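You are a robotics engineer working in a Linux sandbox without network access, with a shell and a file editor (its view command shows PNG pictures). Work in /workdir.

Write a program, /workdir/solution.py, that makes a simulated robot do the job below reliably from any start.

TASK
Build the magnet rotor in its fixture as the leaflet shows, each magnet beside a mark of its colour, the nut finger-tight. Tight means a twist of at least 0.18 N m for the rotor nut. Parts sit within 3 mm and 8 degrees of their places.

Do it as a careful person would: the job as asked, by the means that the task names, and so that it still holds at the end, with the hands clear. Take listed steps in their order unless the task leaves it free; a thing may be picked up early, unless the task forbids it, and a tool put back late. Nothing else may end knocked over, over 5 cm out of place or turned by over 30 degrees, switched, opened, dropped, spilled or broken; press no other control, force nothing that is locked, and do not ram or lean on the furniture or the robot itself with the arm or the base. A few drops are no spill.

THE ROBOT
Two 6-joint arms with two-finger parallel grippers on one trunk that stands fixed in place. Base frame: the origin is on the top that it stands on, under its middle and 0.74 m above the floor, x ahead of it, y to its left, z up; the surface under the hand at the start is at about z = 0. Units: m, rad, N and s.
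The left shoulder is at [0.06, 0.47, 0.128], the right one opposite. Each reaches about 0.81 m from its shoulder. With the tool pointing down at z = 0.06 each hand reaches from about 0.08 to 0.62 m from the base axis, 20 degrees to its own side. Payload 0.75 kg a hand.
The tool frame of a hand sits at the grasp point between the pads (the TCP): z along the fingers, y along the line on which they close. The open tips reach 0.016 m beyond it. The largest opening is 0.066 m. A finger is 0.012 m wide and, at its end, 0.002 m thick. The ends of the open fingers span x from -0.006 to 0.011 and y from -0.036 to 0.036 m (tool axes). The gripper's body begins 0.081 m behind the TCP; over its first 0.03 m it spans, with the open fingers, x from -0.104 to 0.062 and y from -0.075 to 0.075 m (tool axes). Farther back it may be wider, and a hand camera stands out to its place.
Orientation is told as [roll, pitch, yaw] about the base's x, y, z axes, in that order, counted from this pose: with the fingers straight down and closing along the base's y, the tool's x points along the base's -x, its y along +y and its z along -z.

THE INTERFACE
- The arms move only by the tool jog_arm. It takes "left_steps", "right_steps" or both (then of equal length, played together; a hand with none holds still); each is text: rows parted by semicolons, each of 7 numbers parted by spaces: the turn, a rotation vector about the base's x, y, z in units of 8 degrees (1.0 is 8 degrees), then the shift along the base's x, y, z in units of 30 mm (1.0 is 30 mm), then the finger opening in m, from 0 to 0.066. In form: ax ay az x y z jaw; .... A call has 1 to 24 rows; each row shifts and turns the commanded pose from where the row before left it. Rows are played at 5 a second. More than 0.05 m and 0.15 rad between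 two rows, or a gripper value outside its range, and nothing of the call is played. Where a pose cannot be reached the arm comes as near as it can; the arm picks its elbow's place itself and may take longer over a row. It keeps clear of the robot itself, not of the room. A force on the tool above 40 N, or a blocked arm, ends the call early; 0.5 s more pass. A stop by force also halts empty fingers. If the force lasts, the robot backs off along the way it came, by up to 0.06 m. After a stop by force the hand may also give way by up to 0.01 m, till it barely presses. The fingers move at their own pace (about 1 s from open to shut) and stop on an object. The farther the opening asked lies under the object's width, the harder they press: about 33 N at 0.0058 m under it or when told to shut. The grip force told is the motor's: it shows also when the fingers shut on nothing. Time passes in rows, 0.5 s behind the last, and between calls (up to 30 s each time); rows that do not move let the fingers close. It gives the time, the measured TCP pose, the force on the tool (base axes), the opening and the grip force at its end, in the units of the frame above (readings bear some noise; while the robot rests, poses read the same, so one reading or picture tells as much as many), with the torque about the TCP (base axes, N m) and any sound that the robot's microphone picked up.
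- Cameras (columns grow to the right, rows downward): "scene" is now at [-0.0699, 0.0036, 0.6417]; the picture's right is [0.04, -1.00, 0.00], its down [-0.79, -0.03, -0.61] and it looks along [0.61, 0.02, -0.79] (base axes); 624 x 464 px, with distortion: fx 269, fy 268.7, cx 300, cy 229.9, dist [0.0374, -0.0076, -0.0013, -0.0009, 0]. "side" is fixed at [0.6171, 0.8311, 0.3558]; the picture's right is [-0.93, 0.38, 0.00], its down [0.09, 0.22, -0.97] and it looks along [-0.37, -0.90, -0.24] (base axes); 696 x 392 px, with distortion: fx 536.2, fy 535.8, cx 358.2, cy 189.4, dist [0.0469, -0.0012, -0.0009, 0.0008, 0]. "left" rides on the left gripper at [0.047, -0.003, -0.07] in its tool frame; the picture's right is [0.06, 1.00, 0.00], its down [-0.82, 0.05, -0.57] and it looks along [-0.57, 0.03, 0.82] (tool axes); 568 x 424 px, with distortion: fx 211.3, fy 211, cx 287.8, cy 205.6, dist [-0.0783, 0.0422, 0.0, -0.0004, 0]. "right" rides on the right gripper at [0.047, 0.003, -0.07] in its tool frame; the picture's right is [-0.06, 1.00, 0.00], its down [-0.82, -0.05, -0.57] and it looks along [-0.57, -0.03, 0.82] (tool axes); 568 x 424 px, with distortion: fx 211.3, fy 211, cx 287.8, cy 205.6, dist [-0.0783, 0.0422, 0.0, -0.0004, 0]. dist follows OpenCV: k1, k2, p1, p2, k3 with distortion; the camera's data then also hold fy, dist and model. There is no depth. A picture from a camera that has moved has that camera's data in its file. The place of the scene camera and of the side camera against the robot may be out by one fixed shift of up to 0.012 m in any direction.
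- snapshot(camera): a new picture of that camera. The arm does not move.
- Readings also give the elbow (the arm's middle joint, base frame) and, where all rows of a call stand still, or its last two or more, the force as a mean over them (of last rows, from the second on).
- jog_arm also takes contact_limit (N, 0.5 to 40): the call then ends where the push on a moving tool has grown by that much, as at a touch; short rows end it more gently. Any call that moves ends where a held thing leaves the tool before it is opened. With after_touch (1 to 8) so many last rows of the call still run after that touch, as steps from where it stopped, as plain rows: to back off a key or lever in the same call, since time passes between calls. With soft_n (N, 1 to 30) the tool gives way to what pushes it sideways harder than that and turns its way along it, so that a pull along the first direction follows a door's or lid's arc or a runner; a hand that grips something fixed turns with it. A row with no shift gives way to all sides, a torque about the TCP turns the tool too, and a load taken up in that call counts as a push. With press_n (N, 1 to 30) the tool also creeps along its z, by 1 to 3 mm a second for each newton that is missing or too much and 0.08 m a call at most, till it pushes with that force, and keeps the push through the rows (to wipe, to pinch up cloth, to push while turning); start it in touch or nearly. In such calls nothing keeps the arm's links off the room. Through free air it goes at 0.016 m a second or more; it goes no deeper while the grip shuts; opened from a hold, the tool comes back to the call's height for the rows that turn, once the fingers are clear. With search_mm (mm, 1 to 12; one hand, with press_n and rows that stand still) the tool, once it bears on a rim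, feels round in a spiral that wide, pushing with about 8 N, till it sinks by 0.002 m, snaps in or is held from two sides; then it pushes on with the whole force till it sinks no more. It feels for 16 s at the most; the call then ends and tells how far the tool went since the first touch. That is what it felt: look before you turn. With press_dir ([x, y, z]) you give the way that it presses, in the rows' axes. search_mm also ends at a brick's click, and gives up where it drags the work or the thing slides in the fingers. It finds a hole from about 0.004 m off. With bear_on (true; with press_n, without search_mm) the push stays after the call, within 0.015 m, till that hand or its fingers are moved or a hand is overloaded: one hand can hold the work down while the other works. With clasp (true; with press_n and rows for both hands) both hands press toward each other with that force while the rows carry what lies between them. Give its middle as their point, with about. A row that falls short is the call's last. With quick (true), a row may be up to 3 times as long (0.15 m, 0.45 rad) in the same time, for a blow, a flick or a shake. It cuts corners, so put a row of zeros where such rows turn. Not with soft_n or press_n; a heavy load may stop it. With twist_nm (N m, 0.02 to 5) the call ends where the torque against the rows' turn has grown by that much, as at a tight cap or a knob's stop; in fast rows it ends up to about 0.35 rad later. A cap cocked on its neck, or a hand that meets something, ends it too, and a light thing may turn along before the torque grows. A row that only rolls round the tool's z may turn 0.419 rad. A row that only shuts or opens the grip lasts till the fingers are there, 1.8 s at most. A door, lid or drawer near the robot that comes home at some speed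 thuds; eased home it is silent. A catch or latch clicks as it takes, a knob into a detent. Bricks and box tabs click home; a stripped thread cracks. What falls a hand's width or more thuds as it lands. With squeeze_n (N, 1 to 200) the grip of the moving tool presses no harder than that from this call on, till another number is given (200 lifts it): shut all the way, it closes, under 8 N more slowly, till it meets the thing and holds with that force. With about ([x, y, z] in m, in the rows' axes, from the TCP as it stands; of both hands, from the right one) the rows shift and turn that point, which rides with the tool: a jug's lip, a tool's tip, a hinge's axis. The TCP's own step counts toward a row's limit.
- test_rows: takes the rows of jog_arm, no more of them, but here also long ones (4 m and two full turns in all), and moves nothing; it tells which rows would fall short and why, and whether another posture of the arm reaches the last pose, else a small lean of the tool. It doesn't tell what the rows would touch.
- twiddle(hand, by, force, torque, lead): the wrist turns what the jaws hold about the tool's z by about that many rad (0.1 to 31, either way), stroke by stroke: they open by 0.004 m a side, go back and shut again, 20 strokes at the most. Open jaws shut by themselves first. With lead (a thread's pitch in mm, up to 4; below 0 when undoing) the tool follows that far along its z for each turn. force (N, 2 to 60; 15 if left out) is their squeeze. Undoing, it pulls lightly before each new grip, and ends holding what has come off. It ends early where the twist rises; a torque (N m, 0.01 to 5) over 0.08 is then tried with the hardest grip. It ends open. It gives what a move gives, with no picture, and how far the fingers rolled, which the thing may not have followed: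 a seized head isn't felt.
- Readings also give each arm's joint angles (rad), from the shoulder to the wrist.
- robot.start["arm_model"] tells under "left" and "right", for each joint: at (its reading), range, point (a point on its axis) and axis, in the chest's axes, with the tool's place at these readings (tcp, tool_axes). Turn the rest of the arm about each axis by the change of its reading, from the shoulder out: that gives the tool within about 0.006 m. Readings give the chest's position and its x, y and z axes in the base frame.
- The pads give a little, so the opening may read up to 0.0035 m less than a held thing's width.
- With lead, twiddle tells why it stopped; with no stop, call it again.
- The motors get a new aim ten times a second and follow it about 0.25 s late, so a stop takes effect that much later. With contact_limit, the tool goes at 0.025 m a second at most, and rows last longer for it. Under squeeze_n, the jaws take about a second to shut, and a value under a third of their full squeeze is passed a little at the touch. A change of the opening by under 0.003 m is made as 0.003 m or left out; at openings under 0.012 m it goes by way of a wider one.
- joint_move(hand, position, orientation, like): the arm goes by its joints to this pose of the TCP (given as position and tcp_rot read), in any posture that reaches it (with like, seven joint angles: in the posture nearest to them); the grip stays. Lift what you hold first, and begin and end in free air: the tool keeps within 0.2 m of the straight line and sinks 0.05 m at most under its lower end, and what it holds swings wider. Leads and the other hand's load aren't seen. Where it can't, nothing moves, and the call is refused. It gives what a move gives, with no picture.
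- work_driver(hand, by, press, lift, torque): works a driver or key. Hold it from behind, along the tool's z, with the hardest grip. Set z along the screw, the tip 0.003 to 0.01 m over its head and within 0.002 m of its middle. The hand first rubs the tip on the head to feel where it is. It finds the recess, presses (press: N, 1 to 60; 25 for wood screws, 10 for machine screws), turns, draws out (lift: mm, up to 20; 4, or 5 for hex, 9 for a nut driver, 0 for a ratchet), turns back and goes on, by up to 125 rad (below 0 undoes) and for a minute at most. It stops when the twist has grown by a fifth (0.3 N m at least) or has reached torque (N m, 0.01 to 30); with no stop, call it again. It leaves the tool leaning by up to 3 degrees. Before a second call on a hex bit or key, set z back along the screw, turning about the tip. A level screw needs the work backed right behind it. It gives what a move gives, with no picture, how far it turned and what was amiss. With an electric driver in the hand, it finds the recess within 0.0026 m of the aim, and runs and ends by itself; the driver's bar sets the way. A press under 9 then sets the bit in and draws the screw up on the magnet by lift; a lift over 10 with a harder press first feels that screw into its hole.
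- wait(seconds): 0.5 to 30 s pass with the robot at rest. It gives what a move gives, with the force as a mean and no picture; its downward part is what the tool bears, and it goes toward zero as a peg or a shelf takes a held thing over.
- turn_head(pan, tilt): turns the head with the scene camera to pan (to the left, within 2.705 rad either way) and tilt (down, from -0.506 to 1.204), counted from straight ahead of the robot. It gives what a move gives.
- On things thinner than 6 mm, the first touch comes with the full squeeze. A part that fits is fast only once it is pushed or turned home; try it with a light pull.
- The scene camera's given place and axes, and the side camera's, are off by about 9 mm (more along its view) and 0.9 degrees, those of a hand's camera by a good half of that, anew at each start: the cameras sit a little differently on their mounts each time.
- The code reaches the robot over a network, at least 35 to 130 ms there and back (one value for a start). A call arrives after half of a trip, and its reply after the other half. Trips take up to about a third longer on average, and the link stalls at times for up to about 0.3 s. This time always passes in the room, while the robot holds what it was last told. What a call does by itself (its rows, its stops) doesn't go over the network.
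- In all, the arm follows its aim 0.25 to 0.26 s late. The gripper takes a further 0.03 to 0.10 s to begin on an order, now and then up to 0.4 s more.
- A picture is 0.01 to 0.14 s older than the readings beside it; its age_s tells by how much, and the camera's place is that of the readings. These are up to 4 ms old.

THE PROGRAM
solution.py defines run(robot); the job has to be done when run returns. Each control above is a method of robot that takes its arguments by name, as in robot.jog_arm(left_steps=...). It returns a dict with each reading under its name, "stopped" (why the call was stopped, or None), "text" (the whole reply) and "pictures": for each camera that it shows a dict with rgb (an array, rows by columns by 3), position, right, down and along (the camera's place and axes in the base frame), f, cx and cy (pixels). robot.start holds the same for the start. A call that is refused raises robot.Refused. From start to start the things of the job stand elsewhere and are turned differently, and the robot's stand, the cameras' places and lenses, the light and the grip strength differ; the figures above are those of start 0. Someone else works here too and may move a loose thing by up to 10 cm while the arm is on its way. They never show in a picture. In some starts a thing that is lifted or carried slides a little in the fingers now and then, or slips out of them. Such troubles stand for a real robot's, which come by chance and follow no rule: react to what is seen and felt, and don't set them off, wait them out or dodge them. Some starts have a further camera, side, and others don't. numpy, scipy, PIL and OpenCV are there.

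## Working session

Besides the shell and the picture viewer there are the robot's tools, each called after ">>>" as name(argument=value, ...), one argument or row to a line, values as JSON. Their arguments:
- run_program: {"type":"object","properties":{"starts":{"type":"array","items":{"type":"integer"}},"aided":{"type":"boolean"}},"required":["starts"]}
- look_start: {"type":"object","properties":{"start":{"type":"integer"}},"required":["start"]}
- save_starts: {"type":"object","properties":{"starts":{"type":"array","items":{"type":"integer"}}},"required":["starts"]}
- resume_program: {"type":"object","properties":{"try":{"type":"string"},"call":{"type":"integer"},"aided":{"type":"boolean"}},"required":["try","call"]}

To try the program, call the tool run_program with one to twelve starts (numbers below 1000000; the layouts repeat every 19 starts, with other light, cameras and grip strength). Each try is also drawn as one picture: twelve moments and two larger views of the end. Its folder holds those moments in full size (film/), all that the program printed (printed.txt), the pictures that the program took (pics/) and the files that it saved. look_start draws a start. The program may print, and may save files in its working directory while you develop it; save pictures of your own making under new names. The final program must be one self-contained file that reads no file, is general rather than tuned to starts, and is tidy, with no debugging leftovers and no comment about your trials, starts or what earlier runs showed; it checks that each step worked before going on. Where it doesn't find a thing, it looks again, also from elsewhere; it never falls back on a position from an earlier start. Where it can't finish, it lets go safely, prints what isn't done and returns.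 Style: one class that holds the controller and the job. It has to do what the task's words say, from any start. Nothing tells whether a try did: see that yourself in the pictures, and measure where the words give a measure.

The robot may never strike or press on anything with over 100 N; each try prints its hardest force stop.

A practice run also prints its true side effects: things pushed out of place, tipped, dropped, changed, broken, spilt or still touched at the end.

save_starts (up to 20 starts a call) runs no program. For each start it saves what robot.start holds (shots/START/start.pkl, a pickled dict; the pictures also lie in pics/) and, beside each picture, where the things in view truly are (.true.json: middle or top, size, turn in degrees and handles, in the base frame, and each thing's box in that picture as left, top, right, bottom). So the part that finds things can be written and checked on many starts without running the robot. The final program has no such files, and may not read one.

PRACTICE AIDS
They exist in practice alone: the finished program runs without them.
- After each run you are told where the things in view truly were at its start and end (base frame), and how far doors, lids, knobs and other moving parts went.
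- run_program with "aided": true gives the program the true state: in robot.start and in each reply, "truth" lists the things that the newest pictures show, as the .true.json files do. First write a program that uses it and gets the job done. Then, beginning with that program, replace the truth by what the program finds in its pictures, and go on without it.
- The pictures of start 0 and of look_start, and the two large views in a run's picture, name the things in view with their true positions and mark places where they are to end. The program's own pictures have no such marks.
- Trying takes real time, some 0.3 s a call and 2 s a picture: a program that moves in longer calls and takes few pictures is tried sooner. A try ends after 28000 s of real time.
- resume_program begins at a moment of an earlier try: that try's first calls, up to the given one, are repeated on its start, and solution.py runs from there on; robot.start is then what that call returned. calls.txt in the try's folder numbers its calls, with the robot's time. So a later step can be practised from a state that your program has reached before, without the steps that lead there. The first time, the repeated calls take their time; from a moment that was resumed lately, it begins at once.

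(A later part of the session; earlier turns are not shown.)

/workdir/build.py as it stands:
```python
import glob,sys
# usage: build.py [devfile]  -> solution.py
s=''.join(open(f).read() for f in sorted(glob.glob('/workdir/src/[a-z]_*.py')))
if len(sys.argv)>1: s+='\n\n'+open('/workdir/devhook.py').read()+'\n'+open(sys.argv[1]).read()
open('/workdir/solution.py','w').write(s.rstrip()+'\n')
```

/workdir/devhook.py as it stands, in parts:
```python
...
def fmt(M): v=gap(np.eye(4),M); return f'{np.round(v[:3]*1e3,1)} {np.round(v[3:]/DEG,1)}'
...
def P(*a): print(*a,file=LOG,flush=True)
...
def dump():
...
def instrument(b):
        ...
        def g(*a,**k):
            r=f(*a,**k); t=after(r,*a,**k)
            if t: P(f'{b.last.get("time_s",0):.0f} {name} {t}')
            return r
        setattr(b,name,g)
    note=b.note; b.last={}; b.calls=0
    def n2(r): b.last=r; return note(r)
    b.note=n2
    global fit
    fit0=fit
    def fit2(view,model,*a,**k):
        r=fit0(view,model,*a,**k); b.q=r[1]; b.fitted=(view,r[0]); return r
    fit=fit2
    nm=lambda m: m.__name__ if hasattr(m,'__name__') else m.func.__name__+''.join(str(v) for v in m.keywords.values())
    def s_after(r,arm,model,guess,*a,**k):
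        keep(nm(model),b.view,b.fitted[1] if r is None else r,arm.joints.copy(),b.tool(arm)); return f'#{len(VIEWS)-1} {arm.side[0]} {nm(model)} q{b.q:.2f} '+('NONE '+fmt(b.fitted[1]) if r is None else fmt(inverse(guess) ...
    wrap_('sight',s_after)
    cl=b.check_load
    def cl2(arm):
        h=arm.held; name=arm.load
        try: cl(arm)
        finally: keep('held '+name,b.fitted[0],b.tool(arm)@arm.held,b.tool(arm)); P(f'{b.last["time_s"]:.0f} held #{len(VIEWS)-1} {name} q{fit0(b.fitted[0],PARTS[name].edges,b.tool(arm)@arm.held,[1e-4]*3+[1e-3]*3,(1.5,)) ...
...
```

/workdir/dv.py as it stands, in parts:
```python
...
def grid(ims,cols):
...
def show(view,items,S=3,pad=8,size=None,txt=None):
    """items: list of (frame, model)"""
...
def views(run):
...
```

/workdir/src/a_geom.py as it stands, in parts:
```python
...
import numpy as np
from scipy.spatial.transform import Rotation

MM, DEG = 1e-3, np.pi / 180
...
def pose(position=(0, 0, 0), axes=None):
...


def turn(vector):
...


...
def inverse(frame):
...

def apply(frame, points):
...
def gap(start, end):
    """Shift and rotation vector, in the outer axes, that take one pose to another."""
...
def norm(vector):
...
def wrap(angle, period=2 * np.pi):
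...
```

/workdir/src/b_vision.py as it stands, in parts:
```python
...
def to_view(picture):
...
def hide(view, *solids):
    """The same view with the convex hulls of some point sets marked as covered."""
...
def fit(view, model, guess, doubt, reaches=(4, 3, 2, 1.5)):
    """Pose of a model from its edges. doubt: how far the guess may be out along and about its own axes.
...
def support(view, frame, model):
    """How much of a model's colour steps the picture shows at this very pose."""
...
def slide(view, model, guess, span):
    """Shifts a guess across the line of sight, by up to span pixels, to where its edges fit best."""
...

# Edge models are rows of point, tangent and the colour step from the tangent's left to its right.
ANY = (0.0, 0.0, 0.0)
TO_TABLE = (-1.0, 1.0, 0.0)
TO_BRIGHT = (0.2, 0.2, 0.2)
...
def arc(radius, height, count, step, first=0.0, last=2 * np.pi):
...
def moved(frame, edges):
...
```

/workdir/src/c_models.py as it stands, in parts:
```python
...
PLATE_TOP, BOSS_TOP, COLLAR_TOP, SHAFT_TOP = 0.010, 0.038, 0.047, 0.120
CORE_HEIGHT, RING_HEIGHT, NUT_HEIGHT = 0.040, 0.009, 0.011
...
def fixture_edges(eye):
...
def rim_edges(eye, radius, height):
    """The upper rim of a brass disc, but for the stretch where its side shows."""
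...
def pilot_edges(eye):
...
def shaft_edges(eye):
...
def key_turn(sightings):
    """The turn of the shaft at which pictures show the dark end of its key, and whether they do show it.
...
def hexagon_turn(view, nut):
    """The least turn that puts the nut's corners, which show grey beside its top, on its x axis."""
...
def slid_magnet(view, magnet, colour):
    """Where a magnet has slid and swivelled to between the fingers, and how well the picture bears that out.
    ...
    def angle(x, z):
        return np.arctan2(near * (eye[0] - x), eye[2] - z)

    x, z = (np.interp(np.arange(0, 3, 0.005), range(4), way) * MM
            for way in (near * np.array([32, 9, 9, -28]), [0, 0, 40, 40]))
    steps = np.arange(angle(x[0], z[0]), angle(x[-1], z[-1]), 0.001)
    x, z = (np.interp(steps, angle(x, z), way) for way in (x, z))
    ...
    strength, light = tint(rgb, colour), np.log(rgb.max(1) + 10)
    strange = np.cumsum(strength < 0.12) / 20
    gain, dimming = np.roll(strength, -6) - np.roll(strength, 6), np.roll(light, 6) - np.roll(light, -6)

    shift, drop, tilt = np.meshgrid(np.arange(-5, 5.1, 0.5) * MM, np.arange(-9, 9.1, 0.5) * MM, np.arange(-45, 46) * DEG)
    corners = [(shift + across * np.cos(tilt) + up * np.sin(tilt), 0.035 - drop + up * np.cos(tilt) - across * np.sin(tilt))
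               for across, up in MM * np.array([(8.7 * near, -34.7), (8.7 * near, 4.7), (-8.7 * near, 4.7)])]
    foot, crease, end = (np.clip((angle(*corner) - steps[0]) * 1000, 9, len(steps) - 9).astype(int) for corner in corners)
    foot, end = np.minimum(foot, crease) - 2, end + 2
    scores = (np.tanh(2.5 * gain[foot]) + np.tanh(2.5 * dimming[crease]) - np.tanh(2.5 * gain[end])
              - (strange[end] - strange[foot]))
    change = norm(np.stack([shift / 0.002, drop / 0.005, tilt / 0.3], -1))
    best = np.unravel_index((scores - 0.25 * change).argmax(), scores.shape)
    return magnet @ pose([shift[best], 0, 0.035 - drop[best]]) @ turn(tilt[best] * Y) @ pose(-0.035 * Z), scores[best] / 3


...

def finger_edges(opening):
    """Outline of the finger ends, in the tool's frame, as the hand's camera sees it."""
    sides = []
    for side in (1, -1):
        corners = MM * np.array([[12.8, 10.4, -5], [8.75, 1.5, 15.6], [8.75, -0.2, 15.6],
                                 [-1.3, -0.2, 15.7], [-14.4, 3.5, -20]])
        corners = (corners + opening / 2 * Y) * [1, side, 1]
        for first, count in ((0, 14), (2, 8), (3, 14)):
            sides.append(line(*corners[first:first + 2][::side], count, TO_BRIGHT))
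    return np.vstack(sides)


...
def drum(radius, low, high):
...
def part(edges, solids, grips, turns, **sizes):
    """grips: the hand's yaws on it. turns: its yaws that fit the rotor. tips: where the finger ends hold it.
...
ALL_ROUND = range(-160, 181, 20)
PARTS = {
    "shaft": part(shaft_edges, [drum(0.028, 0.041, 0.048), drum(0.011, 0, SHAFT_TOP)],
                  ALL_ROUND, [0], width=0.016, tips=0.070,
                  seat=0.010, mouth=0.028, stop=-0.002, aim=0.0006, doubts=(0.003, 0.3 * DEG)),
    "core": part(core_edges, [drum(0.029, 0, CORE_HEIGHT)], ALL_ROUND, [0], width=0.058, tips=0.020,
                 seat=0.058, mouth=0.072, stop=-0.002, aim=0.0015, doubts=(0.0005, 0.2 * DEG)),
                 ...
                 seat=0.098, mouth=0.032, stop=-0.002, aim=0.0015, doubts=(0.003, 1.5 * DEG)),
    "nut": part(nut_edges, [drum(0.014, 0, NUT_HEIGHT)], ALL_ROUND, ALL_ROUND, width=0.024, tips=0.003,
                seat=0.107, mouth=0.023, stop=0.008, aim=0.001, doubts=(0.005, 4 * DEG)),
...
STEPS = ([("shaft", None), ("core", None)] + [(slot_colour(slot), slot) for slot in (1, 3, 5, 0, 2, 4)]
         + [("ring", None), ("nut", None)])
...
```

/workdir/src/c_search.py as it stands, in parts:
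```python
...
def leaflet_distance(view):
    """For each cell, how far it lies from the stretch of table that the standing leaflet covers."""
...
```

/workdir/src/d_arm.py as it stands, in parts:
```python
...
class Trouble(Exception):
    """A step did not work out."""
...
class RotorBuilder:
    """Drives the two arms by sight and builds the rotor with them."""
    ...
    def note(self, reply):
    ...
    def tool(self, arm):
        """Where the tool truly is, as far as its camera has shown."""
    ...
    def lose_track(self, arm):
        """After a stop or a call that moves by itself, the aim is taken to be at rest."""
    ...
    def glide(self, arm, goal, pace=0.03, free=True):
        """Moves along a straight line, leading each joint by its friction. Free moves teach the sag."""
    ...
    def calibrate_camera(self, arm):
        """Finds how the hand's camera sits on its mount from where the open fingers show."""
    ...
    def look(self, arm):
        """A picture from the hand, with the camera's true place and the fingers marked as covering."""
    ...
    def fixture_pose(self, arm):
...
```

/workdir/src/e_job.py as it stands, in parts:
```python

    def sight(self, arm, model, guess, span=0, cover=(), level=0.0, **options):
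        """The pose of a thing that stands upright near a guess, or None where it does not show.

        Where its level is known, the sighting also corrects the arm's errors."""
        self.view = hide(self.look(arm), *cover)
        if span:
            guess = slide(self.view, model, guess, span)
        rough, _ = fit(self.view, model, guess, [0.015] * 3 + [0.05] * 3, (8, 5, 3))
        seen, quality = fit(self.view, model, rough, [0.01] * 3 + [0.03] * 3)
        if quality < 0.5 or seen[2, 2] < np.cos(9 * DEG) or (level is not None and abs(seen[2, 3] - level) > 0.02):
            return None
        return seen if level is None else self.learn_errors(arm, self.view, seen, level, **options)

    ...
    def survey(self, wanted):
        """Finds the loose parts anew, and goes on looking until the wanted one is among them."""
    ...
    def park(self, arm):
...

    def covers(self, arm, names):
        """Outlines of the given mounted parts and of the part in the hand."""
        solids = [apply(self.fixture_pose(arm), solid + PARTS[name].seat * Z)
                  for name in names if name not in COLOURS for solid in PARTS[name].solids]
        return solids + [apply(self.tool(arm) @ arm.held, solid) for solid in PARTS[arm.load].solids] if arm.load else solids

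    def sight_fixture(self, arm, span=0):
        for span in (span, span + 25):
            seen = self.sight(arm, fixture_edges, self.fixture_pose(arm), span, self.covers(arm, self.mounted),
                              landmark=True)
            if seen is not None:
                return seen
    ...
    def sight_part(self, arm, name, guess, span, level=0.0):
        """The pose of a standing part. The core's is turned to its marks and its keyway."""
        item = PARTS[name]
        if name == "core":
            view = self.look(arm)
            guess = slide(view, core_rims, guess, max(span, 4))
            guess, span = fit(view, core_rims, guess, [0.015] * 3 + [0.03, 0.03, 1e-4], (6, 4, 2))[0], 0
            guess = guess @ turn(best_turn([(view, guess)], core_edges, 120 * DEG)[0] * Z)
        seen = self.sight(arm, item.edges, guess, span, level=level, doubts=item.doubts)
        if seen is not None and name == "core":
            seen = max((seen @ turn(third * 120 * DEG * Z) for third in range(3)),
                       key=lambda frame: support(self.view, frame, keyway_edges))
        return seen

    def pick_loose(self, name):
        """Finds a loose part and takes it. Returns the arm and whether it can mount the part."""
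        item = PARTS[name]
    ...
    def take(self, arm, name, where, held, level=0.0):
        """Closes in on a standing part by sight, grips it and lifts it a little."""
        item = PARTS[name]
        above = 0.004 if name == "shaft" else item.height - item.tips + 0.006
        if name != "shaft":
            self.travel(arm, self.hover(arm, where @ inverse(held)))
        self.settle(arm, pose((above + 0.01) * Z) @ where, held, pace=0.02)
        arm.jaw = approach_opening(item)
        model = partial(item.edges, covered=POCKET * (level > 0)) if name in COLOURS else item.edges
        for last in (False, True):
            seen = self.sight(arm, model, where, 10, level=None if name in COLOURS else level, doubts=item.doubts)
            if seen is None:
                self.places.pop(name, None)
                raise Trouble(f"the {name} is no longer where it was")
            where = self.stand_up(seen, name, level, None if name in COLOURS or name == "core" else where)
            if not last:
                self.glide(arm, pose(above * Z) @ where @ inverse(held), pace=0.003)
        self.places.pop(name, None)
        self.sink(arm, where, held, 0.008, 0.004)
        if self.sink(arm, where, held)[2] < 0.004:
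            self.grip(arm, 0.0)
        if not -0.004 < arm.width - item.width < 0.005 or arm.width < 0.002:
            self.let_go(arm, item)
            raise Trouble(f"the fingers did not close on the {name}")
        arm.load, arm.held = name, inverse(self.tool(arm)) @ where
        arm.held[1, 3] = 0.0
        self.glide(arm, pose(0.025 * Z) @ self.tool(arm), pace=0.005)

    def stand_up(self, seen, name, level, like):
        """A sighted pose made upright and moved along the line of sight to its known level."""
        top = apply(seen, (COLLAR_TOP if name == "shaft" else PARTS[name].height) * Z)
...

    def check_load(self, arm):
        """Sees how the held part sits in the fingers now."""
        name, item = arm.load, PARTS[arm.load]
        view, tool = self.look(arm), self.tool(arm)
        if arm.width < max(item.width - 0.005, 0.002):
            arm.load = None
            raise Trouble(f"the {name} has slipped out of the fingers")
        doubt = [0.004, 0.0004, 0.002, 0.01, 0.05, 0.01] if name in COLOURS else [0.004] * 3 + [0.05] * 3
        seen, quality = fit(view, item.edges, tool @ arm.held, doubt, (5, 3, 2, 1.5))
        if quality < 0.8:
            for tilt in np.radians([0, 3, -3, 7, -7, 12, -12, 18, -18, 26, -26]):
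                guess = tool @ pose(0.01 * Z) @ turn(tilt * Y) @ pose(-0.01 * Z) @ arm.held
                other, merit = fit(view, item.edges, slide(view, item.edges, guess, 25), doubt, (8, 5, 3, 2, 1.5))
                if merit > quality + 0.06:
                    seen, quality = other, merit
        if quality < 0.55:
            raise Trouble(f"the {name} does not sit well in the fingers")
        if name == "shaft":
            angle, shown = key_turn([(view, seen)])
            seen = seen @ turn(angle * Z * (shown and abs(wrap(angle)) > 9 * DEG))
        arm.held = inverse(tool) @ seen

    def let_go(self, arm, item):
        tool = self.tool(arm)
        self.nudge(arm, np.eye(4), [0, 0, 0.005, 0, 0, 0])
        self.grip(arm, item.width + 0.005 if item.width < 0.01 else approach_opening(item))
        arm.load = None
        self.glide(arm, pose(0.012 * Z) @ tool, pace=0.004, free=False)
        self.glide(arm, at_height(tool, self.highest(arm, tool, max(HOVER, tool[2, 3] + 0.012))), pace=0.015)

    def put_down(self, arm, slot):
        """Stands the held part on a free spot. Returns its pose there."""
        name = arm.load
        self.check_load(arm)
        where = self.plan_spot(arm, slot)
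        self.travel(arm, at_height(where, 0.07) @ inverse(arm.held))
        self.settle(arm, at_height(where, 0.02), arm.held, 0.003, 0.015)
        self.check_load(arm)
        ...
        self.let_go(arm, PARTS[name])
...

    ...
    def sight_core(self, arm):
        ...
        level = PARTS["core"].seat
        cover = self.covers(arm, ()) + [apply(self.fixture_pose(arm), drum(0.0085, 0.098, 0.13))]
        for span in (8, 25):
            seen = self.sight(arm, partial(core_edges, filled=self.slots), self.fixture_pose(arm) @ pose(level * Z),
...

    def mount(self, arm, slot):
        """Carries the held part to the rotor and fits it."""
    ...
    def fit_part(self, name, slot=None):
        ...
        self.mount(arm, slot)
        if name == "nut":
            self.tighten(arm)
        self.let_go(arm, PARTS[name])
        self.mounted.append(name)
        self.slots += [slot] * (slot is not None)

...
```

```bash
cd /workdir; python - <<'E'
s=open('src/c_models.py').read()
s=s.replace('''    foot, end = np.minimum(foot, crease) - 2, end + 2
    scores = (np.tanh(2.5 * gain[foot]) + np.tanh(2.5 * dimming[crease]) - np.tanh(2.5 * gain[end])
              - (strange[end] - strange[foot]))
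''','''    foot = np.minimum(foot, crease)
    scores = (shows(gain)[foot - 7] + shows(dimming)[crease + 6] + shows(-gain)[end - 4]
              - strange[end - 8] + strange[foot + 4])
''')
s=s.replace('''        return np.arctan2(near * (eye[0] - x), eye[2] - z)
''','''        return np.arctan2(near * (eye[0] - x), eye[2] - z)

    def shows(step):
        return np.tanh(3 * maximum_filter1d(step, 11))
''')
open('src/c_models.py','w').write(s)
s=open('src/a_geom.py').read()
s=s.replace("from scipy.spatial","from scipy.ndimage import maximum_filter1d\nfrom scipy.spatial")
open('src/a_geom.py','w').write(s)
E
cat > t12.py <<'E'
from dv import *
import time
for r in ('014_start11','019_start11','019_start13'):
    V=views(r); held=None; last=''
    for i,(tag,v,fr) in enumerate(V):
        if tag.startswith('magnet_e'): held=None
        if tag in('held red','held blue'):
            c=tag[5:]; tool=v.pose
            if held is None: held=inverse(tool)@fr[0]
            m,q=slid_magnet(v,tool@held,c)
            f,q2=fit(v,PARTS[c].edges,m,[0.001, 0.0004, 0.002, 0.01, 0.05, 0.01],(2,1.5))
            g=gap(np.eye(4),inverse(tool@held)@m); h=gap(np.eye(4),inverse(tool@held)@f)
            print(i,f'{q:.2f}','-' if norm(g)<1e-6 else f'{g[0]*1e3:.1f} {g[2]*1e3:.1f} {g[4]/DEG:.0f}',f'| {h[0]*1e3:.1f} {h[1]*1e3:.1f} {h[2]*1e3:.1f} {h[4]/DEG:.1f}')
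E
python t12.py | paste - - - -
```

```text
34 0.84 - | 0.0 -0.1 -0.2 0.3	35 0.92 - | 0.2 0.1 -0.4 -0.2	37 0.92 - | 0.2 0.1 -0.5 -0.2	42 0.81 - | -0.0 -0.0 -0.0 0.1
43 0.88 - | -0.3 -0.1 -0.1 0.1	45 0.85 -0.0 -0.5 0 | 0.3 -0.3 -0.7 -0.2	50 0.83 - | -0.0 0.0 0.2 -0.0	51 0.86 - | 0.3 0.2 -0.9 -0.4
53 0.86 - | 0.2 -0.1 -0.5 -0.6	58 0.83 - | 0.1 -0.0 -0.3 0.2	59 0.77 - | -0.4 -0.1 0.1 0.7	61 0.84 - | -0.2 -0.0 0.7 -0.2
66 0.84 - | 0.1 -0.0 -0.3 0.2	67 0.71 0.0 -0.5 0 | 0.1 0.1 -1.1 1.1	69 0.75 - | 0.1 0.1 -0.7 0.4	74 0.82 - | 0.1 -0.1 -0.2 0.2
75 0.85 - | -0.3 -0.0 -0.3 1.0	77 0.88 - | 0.0 -0.0 -0.1 0.2	45 0.86 0.6 0.0 -1 | -0.0 0.0 0.2 -0.0	46 0.91 0.6 -0.5 -1 | 0.3 0.0 -0.8 0.3
49 0.91 0.0 -0.5 0 | 0.1 -0.1 -0.4 -0.4	54 0.85 - | -0.1 0.1 0.4 -0.2	55 0.88 - | -0.2 -0.2 -0.3 0.3	57 0.90 - | 0.1 -0.1 0.1 -0.6
62 0.83 - | -0.1 0.1 0.4 -0.0	63 0.84 - | 0.1 -0.2 0.2 -0.0	65 0.85 - | -0.1 -0.2 0.2 0.3	71 0.82 - | 0.0 -0.0 -0.2 0.1
72 0.75 -6.0 -0.1 9 | -5.5 0.0 0.5 10.0	75 0.78 - | -0.2 -0.2 0.6 0.1	80 0.82 - | 0.1 -0.1 -0.3 0.3	81 0.69 0.0 -0.5 0 | 0.3 0.2 -0.9 0.6
83 0.70 0.0 -0.5 0 | 0.3 0.1 -0.9 0.7	86 0.72 0.0 -0.5 0 | -0.1 -0.1 -0.1 0.3	89 0.73 - | -0.1 0.1 0.1 0.1	95 0.82 - | 0.0 -0.0 -0.1 0.1
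96 0.79 - | -0.2 0.0 -0.2 0.8	99 0.85 - | -0.0 -0.0 0.0 0.4	102 0.85 - | 0.0 -0.1 -0.0 0.4	104 0.85 - | -0.1 0.1 0.2 0.2
56 0.86 - | -0.1 0.1 0.4 -0.3	57 0.88 - | -0.0 0.2 -0.0 0.8	59 0.88 - | -0.1 0.3 0.3 0.4	64 0.88 - | -0.1 0.0 0.4 -0.3
65 0.91 - | -0.4 -0.0 1.6 -0.6	67 0.92 - | -0.3 0.1 1.0 -0.0	69 0.91 - | -0.2 0.2 0.6 0.2	71 0.92 - | -0.3 0.0 0.9 -0.0
76 0.82 - | -0.0 -0.0 -0.0 0.0	77 0.80 - | 0.2 -0.0 -1.1 1.5	79 0.81 - | 0.3 -0.1 -1.2 1.5	81 0.80 - | 0.2 -0.1 -0.9 1.4
83 0.81 - | 0.2 -0.2 -0.7 1.1	85 0.81 - | 0.2 0.1 -0.8 1.3	87 0.80 - | 0.1 -0.3 -0.4 0.9	89 0.81 - | 0.2 0.0 -0.9 1.3
91 0.78 - | 0.3 -0.3 -0.1 -0.0	96 0.80 - | -0.0 0.0 0.1 -0.1	97 0.89 - | -0.2 -0.1 0.5 0.0	99 0.85 - | -0.2 -0.0 0.6 0.1
104 0.77 - | 0.0 0.0 -0.0 0.0	105 0.78 - | 0.1 -0.1 0.9 -1.3	107 0.78 -0.6 0.0 1 | 0.2 0.2 -1.0 1.0	109 0.76 - | -0.3 0.2 -1.2 2.3
111 0.77 0.6 0.0 -1 | -0.1 0.2 -1.4 2.2	113 0.77 - | 0.1 0.2 -1.1 1.6	115 0.75 - | -0.1 0.4 -1.1 1.9	117 0.71 - | -0.3 0.1 -1.1 2.1
119 0.76 - | -0.3 0.4 -1.2 2.2	121 0.77 - | -0.2 0.1 -1.1 1.9	123 0.70 - | -0.3 0.3 -1.1 2.1	125 0.70 - | -0.1 0.3 -1.0 1.6
127 0.73 - | -0.0 0.1 -1.1 1.6	129 0.75 - | -0.1 0.1 -1.1 1.9	131 0.73 - | -0.1 0.1 -1.1 1.8	133 0.92 -5.0 1.9 9 | -5.9 0.2 1.4 11.8
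135 0.91 -4.4 1.8 8 | -4.7 -0.0 1.2 9.5	140 0.77 - | -0.0 0.0 0.1 -0.1	141 0.89 -1.1 -1.0 1 | -0.8 0.0 -0.8 -0.7	143 0.87 -1.1 -1.0 1 | -0.6 -0.1 -1.8 0.2
145 0.90 -1.1 -1.0 1 | -0.8 0.0 -0.8 -0.6	147 0.85 -0.5 -1.0 0 | -0.5 -0.1 -1.5 -0.1	149 0.89 -0.5 -1.0 0 | -0.5 -0.2 -2.1 0.4	151 0.90 -1.1 -1.0 1 | -0.9 0.1 -0.6 -0.6
```

```bash
cd /workdir; python - <<'E'
s=open('src/c_models.py').read()
s=s.replace('''def finger_edges(opening):''','''def rotor_edges(eye, built):
    """The fixture and the round outlines of the parts that are built in, as far as these do not hide them."""
    edges = fixture_edges(eye)
    if "shaft" in built:
        top = shaft_edges(eye - PLATE_TOP * Z) if "core" not in built else pilot_edges(eye - PLATE_TOP * Z)
        edges = np.vstack([edges, moved(pose(PLATE_TOP * Z), top)])
    if "ring" in built:
        edges = np.vstack([edges, rim_edges(eye, 0.028, PARTS["ring"].seat + RING_HEIGHT)])
    elif "core" in built:
        edges = np.vstack([edges, arc(0.029, PARTS["core"].seat + CORE_HEIGHT, 48, ANY)])
    for name in set(built) - set(COLOURS):
        for solid in PARTS[name].solids:
            for height in PARTS[name].seat + np.linspace(solid[0, 2], solid[-1, 2], 5):
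                share = (height - edges[:, 2:3]) / (eye[2] - edges[:, 2:3])
                crossing = norm(edges[:, :2] + share * (eye[:2] - edges[:, :2]))
                edges = edges[(share[:, 0] < 0.03) | (crossing > norm(solid[0, :2]) + 0.001) | (edges[:, 2] > 0.104)]
    return edges


def finger_edges(opening):''')
s=s.replace('''"nut": part(nut_edges, [drum(0.014, 0, NUT_HEIGHT)], ALL_ROUND, ALL_ROUND, width=0.024, tips=0.003,''','''"nut": part(nut_edges, [drum(0.014, 0, NUT_HEIGHT)], range(-120, 181, 60), ALL_ROUND, width=0.024, tips=0.002,''')
open('src/c_models.py','w').write(s)

s=open('src/e_job.py').read()
s=s.replace('''        if span:
            guess = slide(self.view, model, guess, span)
        rough, _ = fit(self.view, model, guess, [0.015] * 3 + [0.05] * 3, (8, 5, 3))
        seen, quality = fit(self.view, model, rough, [0.01] * 3 + [0.03] * 3)
''','''        seen, quality = locate(self.view, model, guess, span)
''')
s=s.replace('''    def covers(self, arm, names):
        """Outlines of the given mounted parts and of the part in the hand."""
        solids = [apply(self.fixture_pose(arm), solid + PARTS[name].seat * Z)
                  for name in names if name not in COLOURS for solid in PARTS[name].solids]
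        return solids + [apply(self.tool(arm) @ arm.held, solid) for solid in PARTS[arm.load].solids] if arm.load else solids

    def sight_fixture(self, arm, span=0):
        for span in (span, span + 25):
            seen = self.sight(arm, fixture_edges, self.fixture_pose(arm), span, self.covers(arm, self.mounted),
                              landmark=True)
''','''    def load_solids(self, arm):
        return [apply(self.tool(arm) @ arm.held, solid) for solid in PARTS[arm.load].solids] if arm.load else []

    def sight_fixture(self, arm, span=25):
        for span in (span, span + 25):
            seen = self.sight(arm, partial(rotor_edges, built=self.mounted), self.fixture_pose(arm), span,
                              self.load_solids(arm), landmark=True)
''')
s=s.replace("cover = self.covers(arm, ()) + [","cover = self.load_solids(arm) + [").replace("for span in (8, 25):","for span in (20, 45):")
s=s.replace('''                       key=lambda frame: support(self.view, frame, keyway_edges))
        return seen
''','''                       key=lambda frame: support(self.view, frame, keyway_edges))
        if seen is not None and name == "nut":
            seen = seen @ turn(hexagon_turn(self.view, seen) * Z)
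        return seen
''')
s=s.replace('''            where = self.stand_up(seen, name, level, None if name in COLOURS or name == "core" else where)
''','''            if name == "nut":
                seen = seen @ turn(hexagon_turn(self.view, seen) * Z)
            where = self.stand_up(seen, name, level, where if name in ("shaft", "ring") else None)
''')
s=s.replace('''        self.glide(arm, pose(0.025 * Z) @ self.tool(arm), pace=0.005)

    def stand_up''','''        self.glide(arm, pose(0.025 * Z) @ self.tool(arm), pace=0.005)
        self.check_load(arm, True)

    def stand_up''')
a=s.index('    def check_load(self, arm):'); b=s.index('    def let_go(')
s=s[:a]+'''    def check_load(self, arm, fresh=False):
        """Sees how the held part sits in the fingers now."""
        name, item = arm.load, PARTS[arm.load]
        view, tool = self.look(arm), self.tool(arm)
        if arm.width < max(item.width - 0.005, 0.002):
            arm.load = None
            raise Trouble(f"the {name} has slipped out of the fingers")
        before = tool @ arm.held
        if name in COLOURS:
            seen, quality = slid_magnet(view, before, name)
            seen = fit(view, item.edges, seen, [0.001, 0.0004, 0.002, 0.01, 0.05, 0.01], (2, 1.5))[0]
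            change = np.abs(gap(np.eye(4), inverse(before) @ seen))
            if not fresh and (change < [0.0007, 0.0005, 0.0022, 0.04, 0.05, 0.04]).all():
                seen = before
        else:
            doubt = [0.004] * 3 + [0.05] * 3
            seen, quality = fit(view, item.edges, before, doubt, (5, 3, 2, 1.5))
            for tilt in np.radians([0, 3, -3, 7, -7, 12, -12, 18, -18, 26, -26] * int(quality < 0.7)):
                guess = tool @ pose(0.01 * Z) @ turn(tilt * Y) @ pose(-0.01 * Z) @ arm.held
                other, merit = fit(view, item.edges, slide(view, item.edges, guess, 25), doubt, (8, 5, 3, 2, 1.5))
                if merit > quality + 0.06:
                    seen, quality = other, merit
        if quality < 0.5:
            raise Trouble(f"the {name} does not sit well in the fingers")
        if name == "shaft":
            angle, shown = key_turn([(view, seen)])
            seen = seen @ turn(angle * Z * (shown and abs(wrap(angle)) > 9 * DEG))
        arm.held = inverse(tool) @ seen

'''+s[b:]
s=s.replace('''        name, item = arm.load, PARTS[arm.load]
        self.check_load(arm)
        rough =''','''        name, item = arm.load, PARTS[arm.load]
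        rough =''').replace('''        name = arm.load
        self.check_load(arm)
        where = self.plan_spot''','''        name = arm.load
        where = self.plan_spot''')
open('src/e_job.py','w').write(s)

s=open('src/b_vision.py').read()
s=s.replace('''

# Edge models are rows''','''

def locate(view, model, guess, span):
    """The pose of a model that shows within span pixels of a guess, and the quality of that fit."""
    results = []
    for start in (slide(view, model, guess, span), guess):
        rough, _ = fit(view, model, start, [0.015] * 3 + [0.05] * 3, (8, 5, 3))
        results.append(fit(view, model, rough, [0.01] * 3 + [0.03] * 3))
        if results[-1][1] > 0.85:
            break
    return max(results, key=lambda result: result[1])


# Edge models are rows''')
open('src/b_vision.py','w').write(s)
s=open('src/e_job.py').read()
s=s.replace("def sight(self, arm, model, guess, span=0,","def sight(self, arm, model, guess, span,").replace('''(6, 4, 2))[0], 0
''','''(6, 4, 2))[0], 4
''')
open('src/e_job.py','w').write(s)
s=open('devhook.py').read()
s=s.replace('''    global fit
    fit0=fit
    def fit2(view,model,*a,**k):
        r=fit0(view,model,*a,**k); b.q=r[1]; b.fitted=(view,r[0]); return r
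    fit=fit2
''','''    global fit,locate
    fit0=fit; loc0=locate
    def fit2(view,model,*a,**k):
        r=fit0(view,model,*a,**k); b.q=r[1]; b.fitted=(view,r[0]); return r
    def loc2(view,model,*a,**k):
        r=loc0(view,model,*a,**k); b.q=r[1]; b.fitted=(view,r[0]); return r
    fit=fit2; locate=loc2
''').replace("def cl2(arm):","def cl2(arm,*a):").replace("try: cl(arm)","try: cl(arm,*a)").replace("m.func.__name__+''.join(str(v) for v in m.keywords.values())","m.func.__name__+''.join(str(len(v) if isinstance(v,list) else v) for v in m.keywords.values())")
open('devhook.py','w').write(s)
E
cat > t14.py <<'E'
from dv import *
V=views('019_start13'); ims=[]
for i,built in [(170,3),(172,3),(174,3),(176,3),(158,2),(160,2)]+[(i,1) for i in range(60) if V[i][0]=='fixture_edges' and V[i-1][0]=='held core'][:2]:
    tag,v,fr=V[i]; hv=V[i-1]; v.hidden=hv[1].hidden
    v=hide(v,*[apply(v.pose@inverse(hv[1].pose)@hv[2][0],s) for s in PARTS[hv[0][5:]].solids])
    m=partial(rotor_edges,built=['shaft','core','ring'][:built])
    f,q=locate(v,m,fr[0],25); print(i,round(q,2),fmt(f),np.round(apply(f,.13*Z)*1e3,1),np.round(apply(fr[0],.13*Z)*1e3,1))
    ims.append(show(v,[(f,m)],S=3,pad=15,size=390))
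cv2.imwrite('v/a.png',grid(ims,4))
E
python t14.py; grep -n "turn_head" runs/019_start11/calls.txt | cut -c1-100
```

```text
170 0.88 [194.4   -0.46  -1.92] [-0.75  0.62 -1.79] [195.8   1.2 128.1] [195.    7.7 130. ]
172 0.94 [194.61  -0.46  -1.74] [-0.67  0.57 -1.77] [195.9   1.  128.2] [195.3   7.7 129.8]
174 0.86 [194.53   0.19  -1.8 ] [-0.51  0.48 -1.77] [195.6   1.3 128.2] [195.6   9.  129.9]
176 0.86 [194.41   0.17  -1.96] [-0.56  0.56 -1.84] [195.7   1.4 128. ] [194.8   7.8 130.2]
158 0.99 [212.89  -0.09  -0.21] [-0.07  0.1  -0.36] [213.1   0.1 129.8] [212.9  -0.2 130.1]
160 0.99 [212.76  -0.18  -0.24] [-0.01  0.02 -0.41] [212.8  -0.2 129.8] [212.9  -0.2 130.1]
50 0.98 [211.78   2.65   0.25] [ 0.53 -1.09 -0.36] [209.3   1.5 130.2] [211.7   2.6 130. ]
52 0.98 [211.65   2.54   0.04] [ 0.38 -0.38 -0.42] [210.8   1.7 130. ] [211.5   2.6 130.1]
5:5 6.5 s turn_head
7:7 8.0 s turn_head
98:98 125.3 s turn_head
546:546 667.7 s turn_head
598:598 733.7 s turn_head
```

View /workdir/v/a.png

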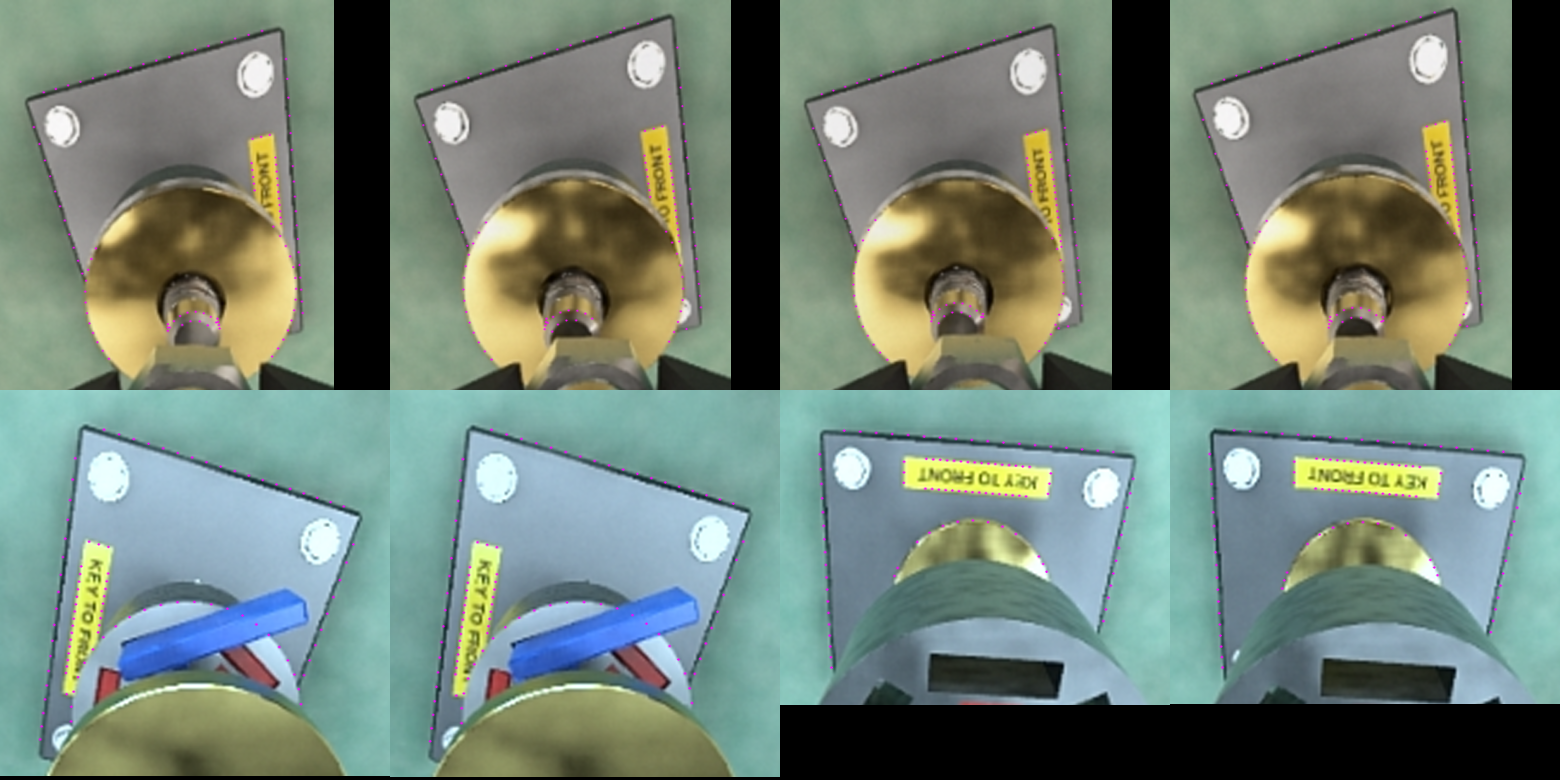

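```bash
cd /workdir; python - <<'E'
s=open('src/c_models.py').read()
s=s.replace('''        top = shaft_edges(eye - PLATE_TOP * Z) if "core" not in built else pilot_edges(eye - PLATE_TOP * Z)
        edges = np.vstack([edges, moved(pose(PLATE_TOP * Z), top)])
''','''        edges = np.vstack([edges, moved(pose(PLATE_TOP * Z), pilot_edges(eye))])
''')
open('src/c_models.py','w').write(s)
E
cat > resume.py <<'E'
def resumed(robot,mounted):
    robot.start.setdefault('pictures',{})
    for side in ('left','right'): robot.start['pictures'][side]=robot.snapshot(camera=side)['pictures'][side]
    b=RotorBuilder(robot); instrument(b); b.note(robot.wait(seconds=0.5))
    for arm in b.arms: b.park(arm); b.calibrate_camera(arm)
    return b
E
cat resume.py > d9.py; cat >> d9.py <<'E'
def run(robot):
    b=resumed(robot,0)
    try:
        b.places={'fixture':np.array([.278,-.038,0]),'tray':np.array([.247,-.241,0])}
        for arm in b.arms: arm.errors[12:14]=b.places['fixture'][:2]
        b.note(robot.turn_head(pan=0,tilt=1.1)); b.leaflet=leaflet_distance(to_view(robot.snapshot(camera="scene")["pictures"]["scene"]))
        b.mounted=[n for n,_ in STEPS[:-1]]; b.slots=list(range(6))
        b.survey('nut'); arm,_=b.pick_loose('nut'); b.mount(arm,None)
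        def st(tag,r): P(tag,f'{r["time_s"]:.0f}',fmt(b.tool(arm)@arm.held),'F',arm.force,'M',r[arm.side+'_moment'],'w',arm.width,'j',arm.joints[5],'\n   ',r['text'][:500])
        b.check_load(arm)
        for by in (3,6.3,12.6,12.6,12.6,12.6):
            r=b.note(robot.twiddle(hand=arm.side,by=by,force=15,torque=0.3,lead=1.5)); b.lose_track(arm); st(by,r)
            arm.load=None
            s=b.sight(arm,nut_edges,b.tool(arm)@arm.held,20,level=None)
            if s is not None: P('   nut',fmt(s),hexagon_turn(b.view,s)/DEG)
    except Exception: P(traceback.format_exc()[-900:]); print('FAILED',traceback.format_exc()[-200:])
    finally: dump()
E
python build.py d9.py
```

```text
(no output)
```

>>> resume_program(
  try="019_start11",
  call=597,
  aided=true,
)

```text
start 11: the program ran to its end; ended at 996 s after 63 calls; force stops 0; side effects: pm nut is still touched; picture: runs/020_start11/film.png
truly, at the start (base frame, m): collared shaft middle [0.436, 0.146, 0.06], turned -105.0 degrees; rotor core middle [0.376, -0.007, 0.02], turned 120.0 degrees; red magnet middle [0.199, -0.216, 0.026], turned -90.0 degrees; blue magnet middle [0.251, -0.216, 0.026], turned -90.0 degrees; red magnet middle [0.199, -0.26, 0.026], turned -90.0 degrees; blue magnet middle [0.251, -0.26, 0.026], turned -90.0 degrees; red magnet middle [0.199, -0.304, 0.026], turned -90.0 degrees; blue magnet middle [0.251, -0.304, 0.026], turned -90.0 degrees; balance ring middle [0.222, 0.046, 0.005], turned 9.0 degrees; rotor nut middle [0.418, -0.216, 0.006], turned 137.0 degrees; leaflet middle [0.598, -0.065, 0.133], turned -91.0 degrees
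truly, at the end (base frame, m): collared shaft middle [0.261, -0.05, 0.07], turned -93.0 degrees; rotor core middle [0.261, -0.05, 0.078], turned -92.0 degrees; red magnet middle [0.272, -0.032, 0.078], turned -122.0 degrees; blue magnet middle [0.282, -0.051, 0.078], turned 178.0 degrees; red magnet middle [0.24, -0.049, 0.078], turned 178.0 degrees; blue magnet middle [0.251, -0.031, 0.078], turned -62.0 degrees; red magnet middle [0.27, -0.068, 0.078], turned -63.0 degrees; blue magnet middle [0.25, -0.068, 0.078], turned -123.0 degrees; balance ring middle [0.261, -0.05, 0.103], turned 6.0 degrees; rotor nut middle [0.261, -0.05, 0.119], turned 133.0 degrees; leaflet middle [0.598, -0.065, 0.133], turned -91.0 degrees
```

```bash
cd /workdir; cat runs/020_start11/log.txt | cut -c1-700
```

```text
734 calibrate_camera True [ 0.2  3.4 -2.2] [-0.3  0.1  0.3]
734 calibrate_camera True [ 5.1  0.3 -3.5] [-0.   0.  -0.4]
737 survey fixture[278 -38] tray[ 247 -241] nut[ 442 -202] stand[266 144]
737 plan_pick nut right direct=True lean 0
745 sight #0 r rotor_edges9 q0.90 [ -8.4 -10.4   0.5] [-0.  -0.   0.7]
750 sight #1 r nut_edges q0.59 [-6.3 -3.4  4.2] [ 0.7 -0.6 -0. ]
750 plan_pick nut right direct=True lean 0
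755 sight #2 r nut_edges q0.81 [-0.5 -0.8 -2.4] [ 0.8 -0.8  0. ]
757 sight #3 r nut_edges q0.88 [-0.7 -0.7  1.2] [ 0.5 -0.4  0. ]
759 sink None (-0.5,0.3,15.3|5) (0.4,0.9,11.5|5) (-0.3,0.3,6.1|3) F5 e1.63
763 sink None (-0.3,0.3,6.1|3) (-0.2,0.6,5.3|4) (-0.4,0.4,3.6|4) (-0.3,0.4,1.7|4) (-0.7,0.2,0.2|5) F5 e1.64
766 held #4 nut q0.94 w23.1 [-0.3 -0.3  1. ] [-0.2  0.  -0. ]
774 held #5 nut q0.97 w23.1 [ 0.1  0.1 -0.2] [ 0.4 -0.2  0. ]
774 sight #6 r rotor_edges9 q1.00 [-0.5  0.8  0. ] [-0.1  0.  -0.1]
775 held #7 nut q0.94 w23.1 [-0.1 -0.2  0.3] [-0.5 -0.1 -0. ]
775 sight #8 r rotor_edges9 q0.98 [-0.1  0.1 -0. ] [-0.1 -0.   0. ]
781 sink nut (1.8,-0.2,30.9|-5) (0.9,0.2,31.1|1) (1.2,1.3,30.8|3) (0.9,1.0,27.7|4) (0.7,0.4,25.6|4) (-0.1,0.1,23.5|6) F9 e1.26
785 sink nut (-0.1,0.1,23.5|6) (-0.2,-0.1,21.6|4) (-0.3,-0.3,19.9|4) (-0.0,0.1,19.5|5) (0.1,-0.1,17.3|4) F6 e1.28
788 sink nut (0.1,-0.1,17.3|4) (-0.3,-0.3,14.4|5) (-0.1,0.0,11.4|9) (0.4,0.9,11.2|14) F17 e1.30
788 held #9 nut q0.71 w23.1 [-0.7 -1.1  0.1] [-0.5  0.2 -0. ]
3 815 [270.  -44.5 117.9] [   0.2    0.9 -171.6] F [-0.6 -4.1 -0.6] M [0.07, -0.01, 0.11] w 0.0235 j 3.050014337335992 
    time_s: 814.9
left_position: [0.2469, 0.4204, 0.2514]
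left_tcp_rot: [-0.008, -0.016, 0.023]
left_wrist_force: [0.5, 0.0, -0.6]
left_moment: [0.04, -0.02, -0.02]
left_width: 0.066
left_finger_force: 0.0
left_joint angles: [0.255, -0.557, 0.0, 2.004, 0.003, 1.677, 0.278]
left_elbow: [-0.044, 0.4969, 0.4139]
right_position: [0.2655, -0.0564, 0.1334]
right_tcp_rot: [0.021, -0.049, -1.927]
right_wrist_force: [-0.6, -4.1, -0.6]
right_moment: [0.07, -0.01, 0.11]
right_width: 0.0235
right_finger_force: 
815 sight #10 r nut_edges q0.69 [ 2.3  4.1 -0.7] [ 0.2 -0.5 -0. ]
   nut [268.3 -48.8 117.2] [  -0.5    0.5 -171.6] 5.566907902991686
6.3 875 [265.1 -48.1 115.6] [ -0.9   0.2 -58.9] F [0.9 1.3 0.3] M [-0.34, 0.04, 0.05] w 0.0364 j 1.0808757475693196 
    time_s: 874.6
left_position: [0.2469, 0.4204, 0.2514]
left_tcp_rot: [-0.008, -0.016, 0.023]
left_wrist_force: [-0.4, 0.4, 0.2]
left_mean force: [0.1, -0.13, 0.07]
left_moment: [0.0, -0.03, -0.05]
left_width: 0.066
left_finger_force: 0.0
left_joint angles: [0.255, -0.557, 0.0, 2.004, 0.003, 1.677, 0.278]
left_elbow: [-0.044, 0.4969, 0.4139]
right_position: [0.2652, -0.0571, 0.1311]
right_tcp_rot: [-0.056, 0.002, 0.042]
right_wrist_force: [0.9, 1.3, 0.3]
right_mean force: [0.29, 0.78, 0.83]
right_
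875 sight #11 r nut_edges q0.68 [1.6 1.3 1.2] [-1.2  0.1  0. ]
   nut [267.  -48.8 116.8] [ -1.9   0.9 -58.8] -6.024135535805061
12.6 925 [270.  -41.8 115.6] [   0.2    1.2 -160.4] F [-0.1 -3.1  0.6] M [0.23, -0.09, 0.04] w 0.0235 j 2.854611120396569 
    time_s: 925.4
left_position: [0.2469, 0.4204, 0.2514]
left_tcp_rot: [-0.008, -0.016, 0.023]
left_wrist_force: [-0.1, 0.8, 0.1]
left_moment: [0.01, -0.01, 0.02]
left_width: 0.066
left_finger_force: 0.0
left_joint angles: [0.255, -0.557, 0.0, 2.004, 0.003, 1.677, 0.278]
left_elbow: [-0.044, 0.4969, 0.4139]
right_position: [0.2661, -0.054, 0.131]
right_tcp_rot: [0.011, -0.047, -1.731]
right_wrist_force: [-0.1, -3.1, 0.6]
right_moment: [0.23, -0.09, 0.04]
right_width: 0.0235
right_finger_force: 13.0
925 sight #12 r nut_edges q0.61 [0.9 1.6 4.6] [-3.2  1.8 -0. ]
   nut [269.7 -43.7 120.1] [   2.     6.1 -160.3] -4.969290390162663
12.6 949 [271.9 -41.6 116.5] [  -0.5    1.9 -172.1] F [-3.8 -5.3  0.1] M [0.25, -0.08, 0.06] w 0.0241 j 3.049138833663408 
    time_s: 948.7
left_position: [0.2469, 0.4204, 0.2514]
left_tcp_rot: [-0.008, -0.016, 0.023]
left_wrist_force: [0.1, -0.4, -0.6]
left_moment: [0.04, -0.01, 0.0]
left_width: 0.066
left_finger_force: 0.0
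left_joint angles: [0.255, -0.557, 0.0, 2.004, 0.003, 1.677, 0.278]
left_elbow: [-0.044, 0.4969, 0.4139]
right_position: [0.2674, -0.0537, 0.1318]
right_tcp_rot: [0.009, -0.042, -1.934]
right_wrist_force: [-3.8, -5.3, 0.1]
right_moment: [0.25, -0.08, 0.06]
right_width: 0.0241
right_finger_force: 16
949 sight #13 r nut_edges q0.46 NONE [273.4 -44.4 123.7] [   2.2    0.9 -172.1]
12.6 972 [272.  -41.3 117.4] [  -0.5    1.9 -172.1] F [-3.2 -6.2  0.9] M [0.24, -0.13, 0.06] w 0.0238 j 3.0491831387894837 
    time_s: 972.2
left_position: [0.2469, 0.4204, 0.2514]
left_tcp_rot: [-0.008, -0.016, 0.023]
left_wrist_force: [0.0, 0.3, 0.9]
left_moment: [-0.01, 0.01, 0.01]
left_width: 0.066
left_finger_force: 0.0
left_joint angles: [0.255, -0.557, 0.0, 2.004, 0.003, 1.677, 0.278]
left_elbow: [-0.044, 0.4969, 0.4139]
right_position: [0.2675, -0.0534, 0.1327]
right_tcp_rot: [0.009, -0.042, -1.934]
right_wrist_force: [-3.2, -6.2, 0.9]
right_moment: [0.24, -0.13, 0.06]
right_width: 0.0238
right_finger_force: 15.
972 sight #14 r nut_edges q0.47 NONE [273.2 -44.3 123.6] [   1.5    0.7 -172.1]
12.6 996 [272.3 -41.3 118.1] [  -2.2    2.5 -172.9] F [3.  7.2 5.3] M [-0.36, 0.07, 0.09] w 0.0238 j 3.0509128010113544 
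    time_s: 995.7
left_position: [0.2469, 0.4204, 0.2514]
left_tcp_rot: [-0.008, -0.016, 0.023]
left_wrist_force: [0.3, 0.6, 0.4]
left_moment: [-0.02, 0.0, 0.01]
left_width: 0.066
left_finger_force: 0.1
left_joint angles: [0.255, -0.557, 0.0, 2.004, 0.003, 1.677, 0.278]
left_elbow: [-0.044, 0.4969, 0.4139]
right_position: [0.268, -0.0535, 0.1334]
right_tcp_rot: [-0.012, -0.044, -1.948]
right_wrist_force: [3.0, 7.2, 5.3]
right_moment: [-0.36, 0.07, 0.09]
right_width: 0.0238
right_finger_force: 12.8
r
996 sight #15 r nut_edges q0.54 [-0.8  2.7  6. ] [ 2.   0.9 -0. ]
   nut [273.6 -44.1 124. ] [  -0.6   -0.4 -172.9] 5.732688180566939
```

```bash
cd /workdir; tail -14 runs/020_start11/calls.txt; ls runs/020_start11; python - <<'E'
from dv import *
V=views('020_start11')
ims=[show(v,[],S=2,pad=None)[90*2:290*2,180*2:400*2] for t,v,f in V[8:]]
cv2.imwrite('v/a.png',grid(ims,4))
E
```

```text
647 788.4 s jog_arm
648 788.5 s snapshot
649 814.9 s twiddle
650 815.0 s snapshot
651 874.6 s twiddle
652 874.7 s snapshot
653 925.4 s twiddle
654 925.5 s snapshot
655 948.7 s twiddle
656 948.9 s snapshot
657 972.2 s twiddle
658 972.4 s snapshot
659 995.7 s twiddle
660 995.8 s snapshot
calls.txt
film
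film.png
log.txt
pics
printed.txt
solution.py
views.pkl
```

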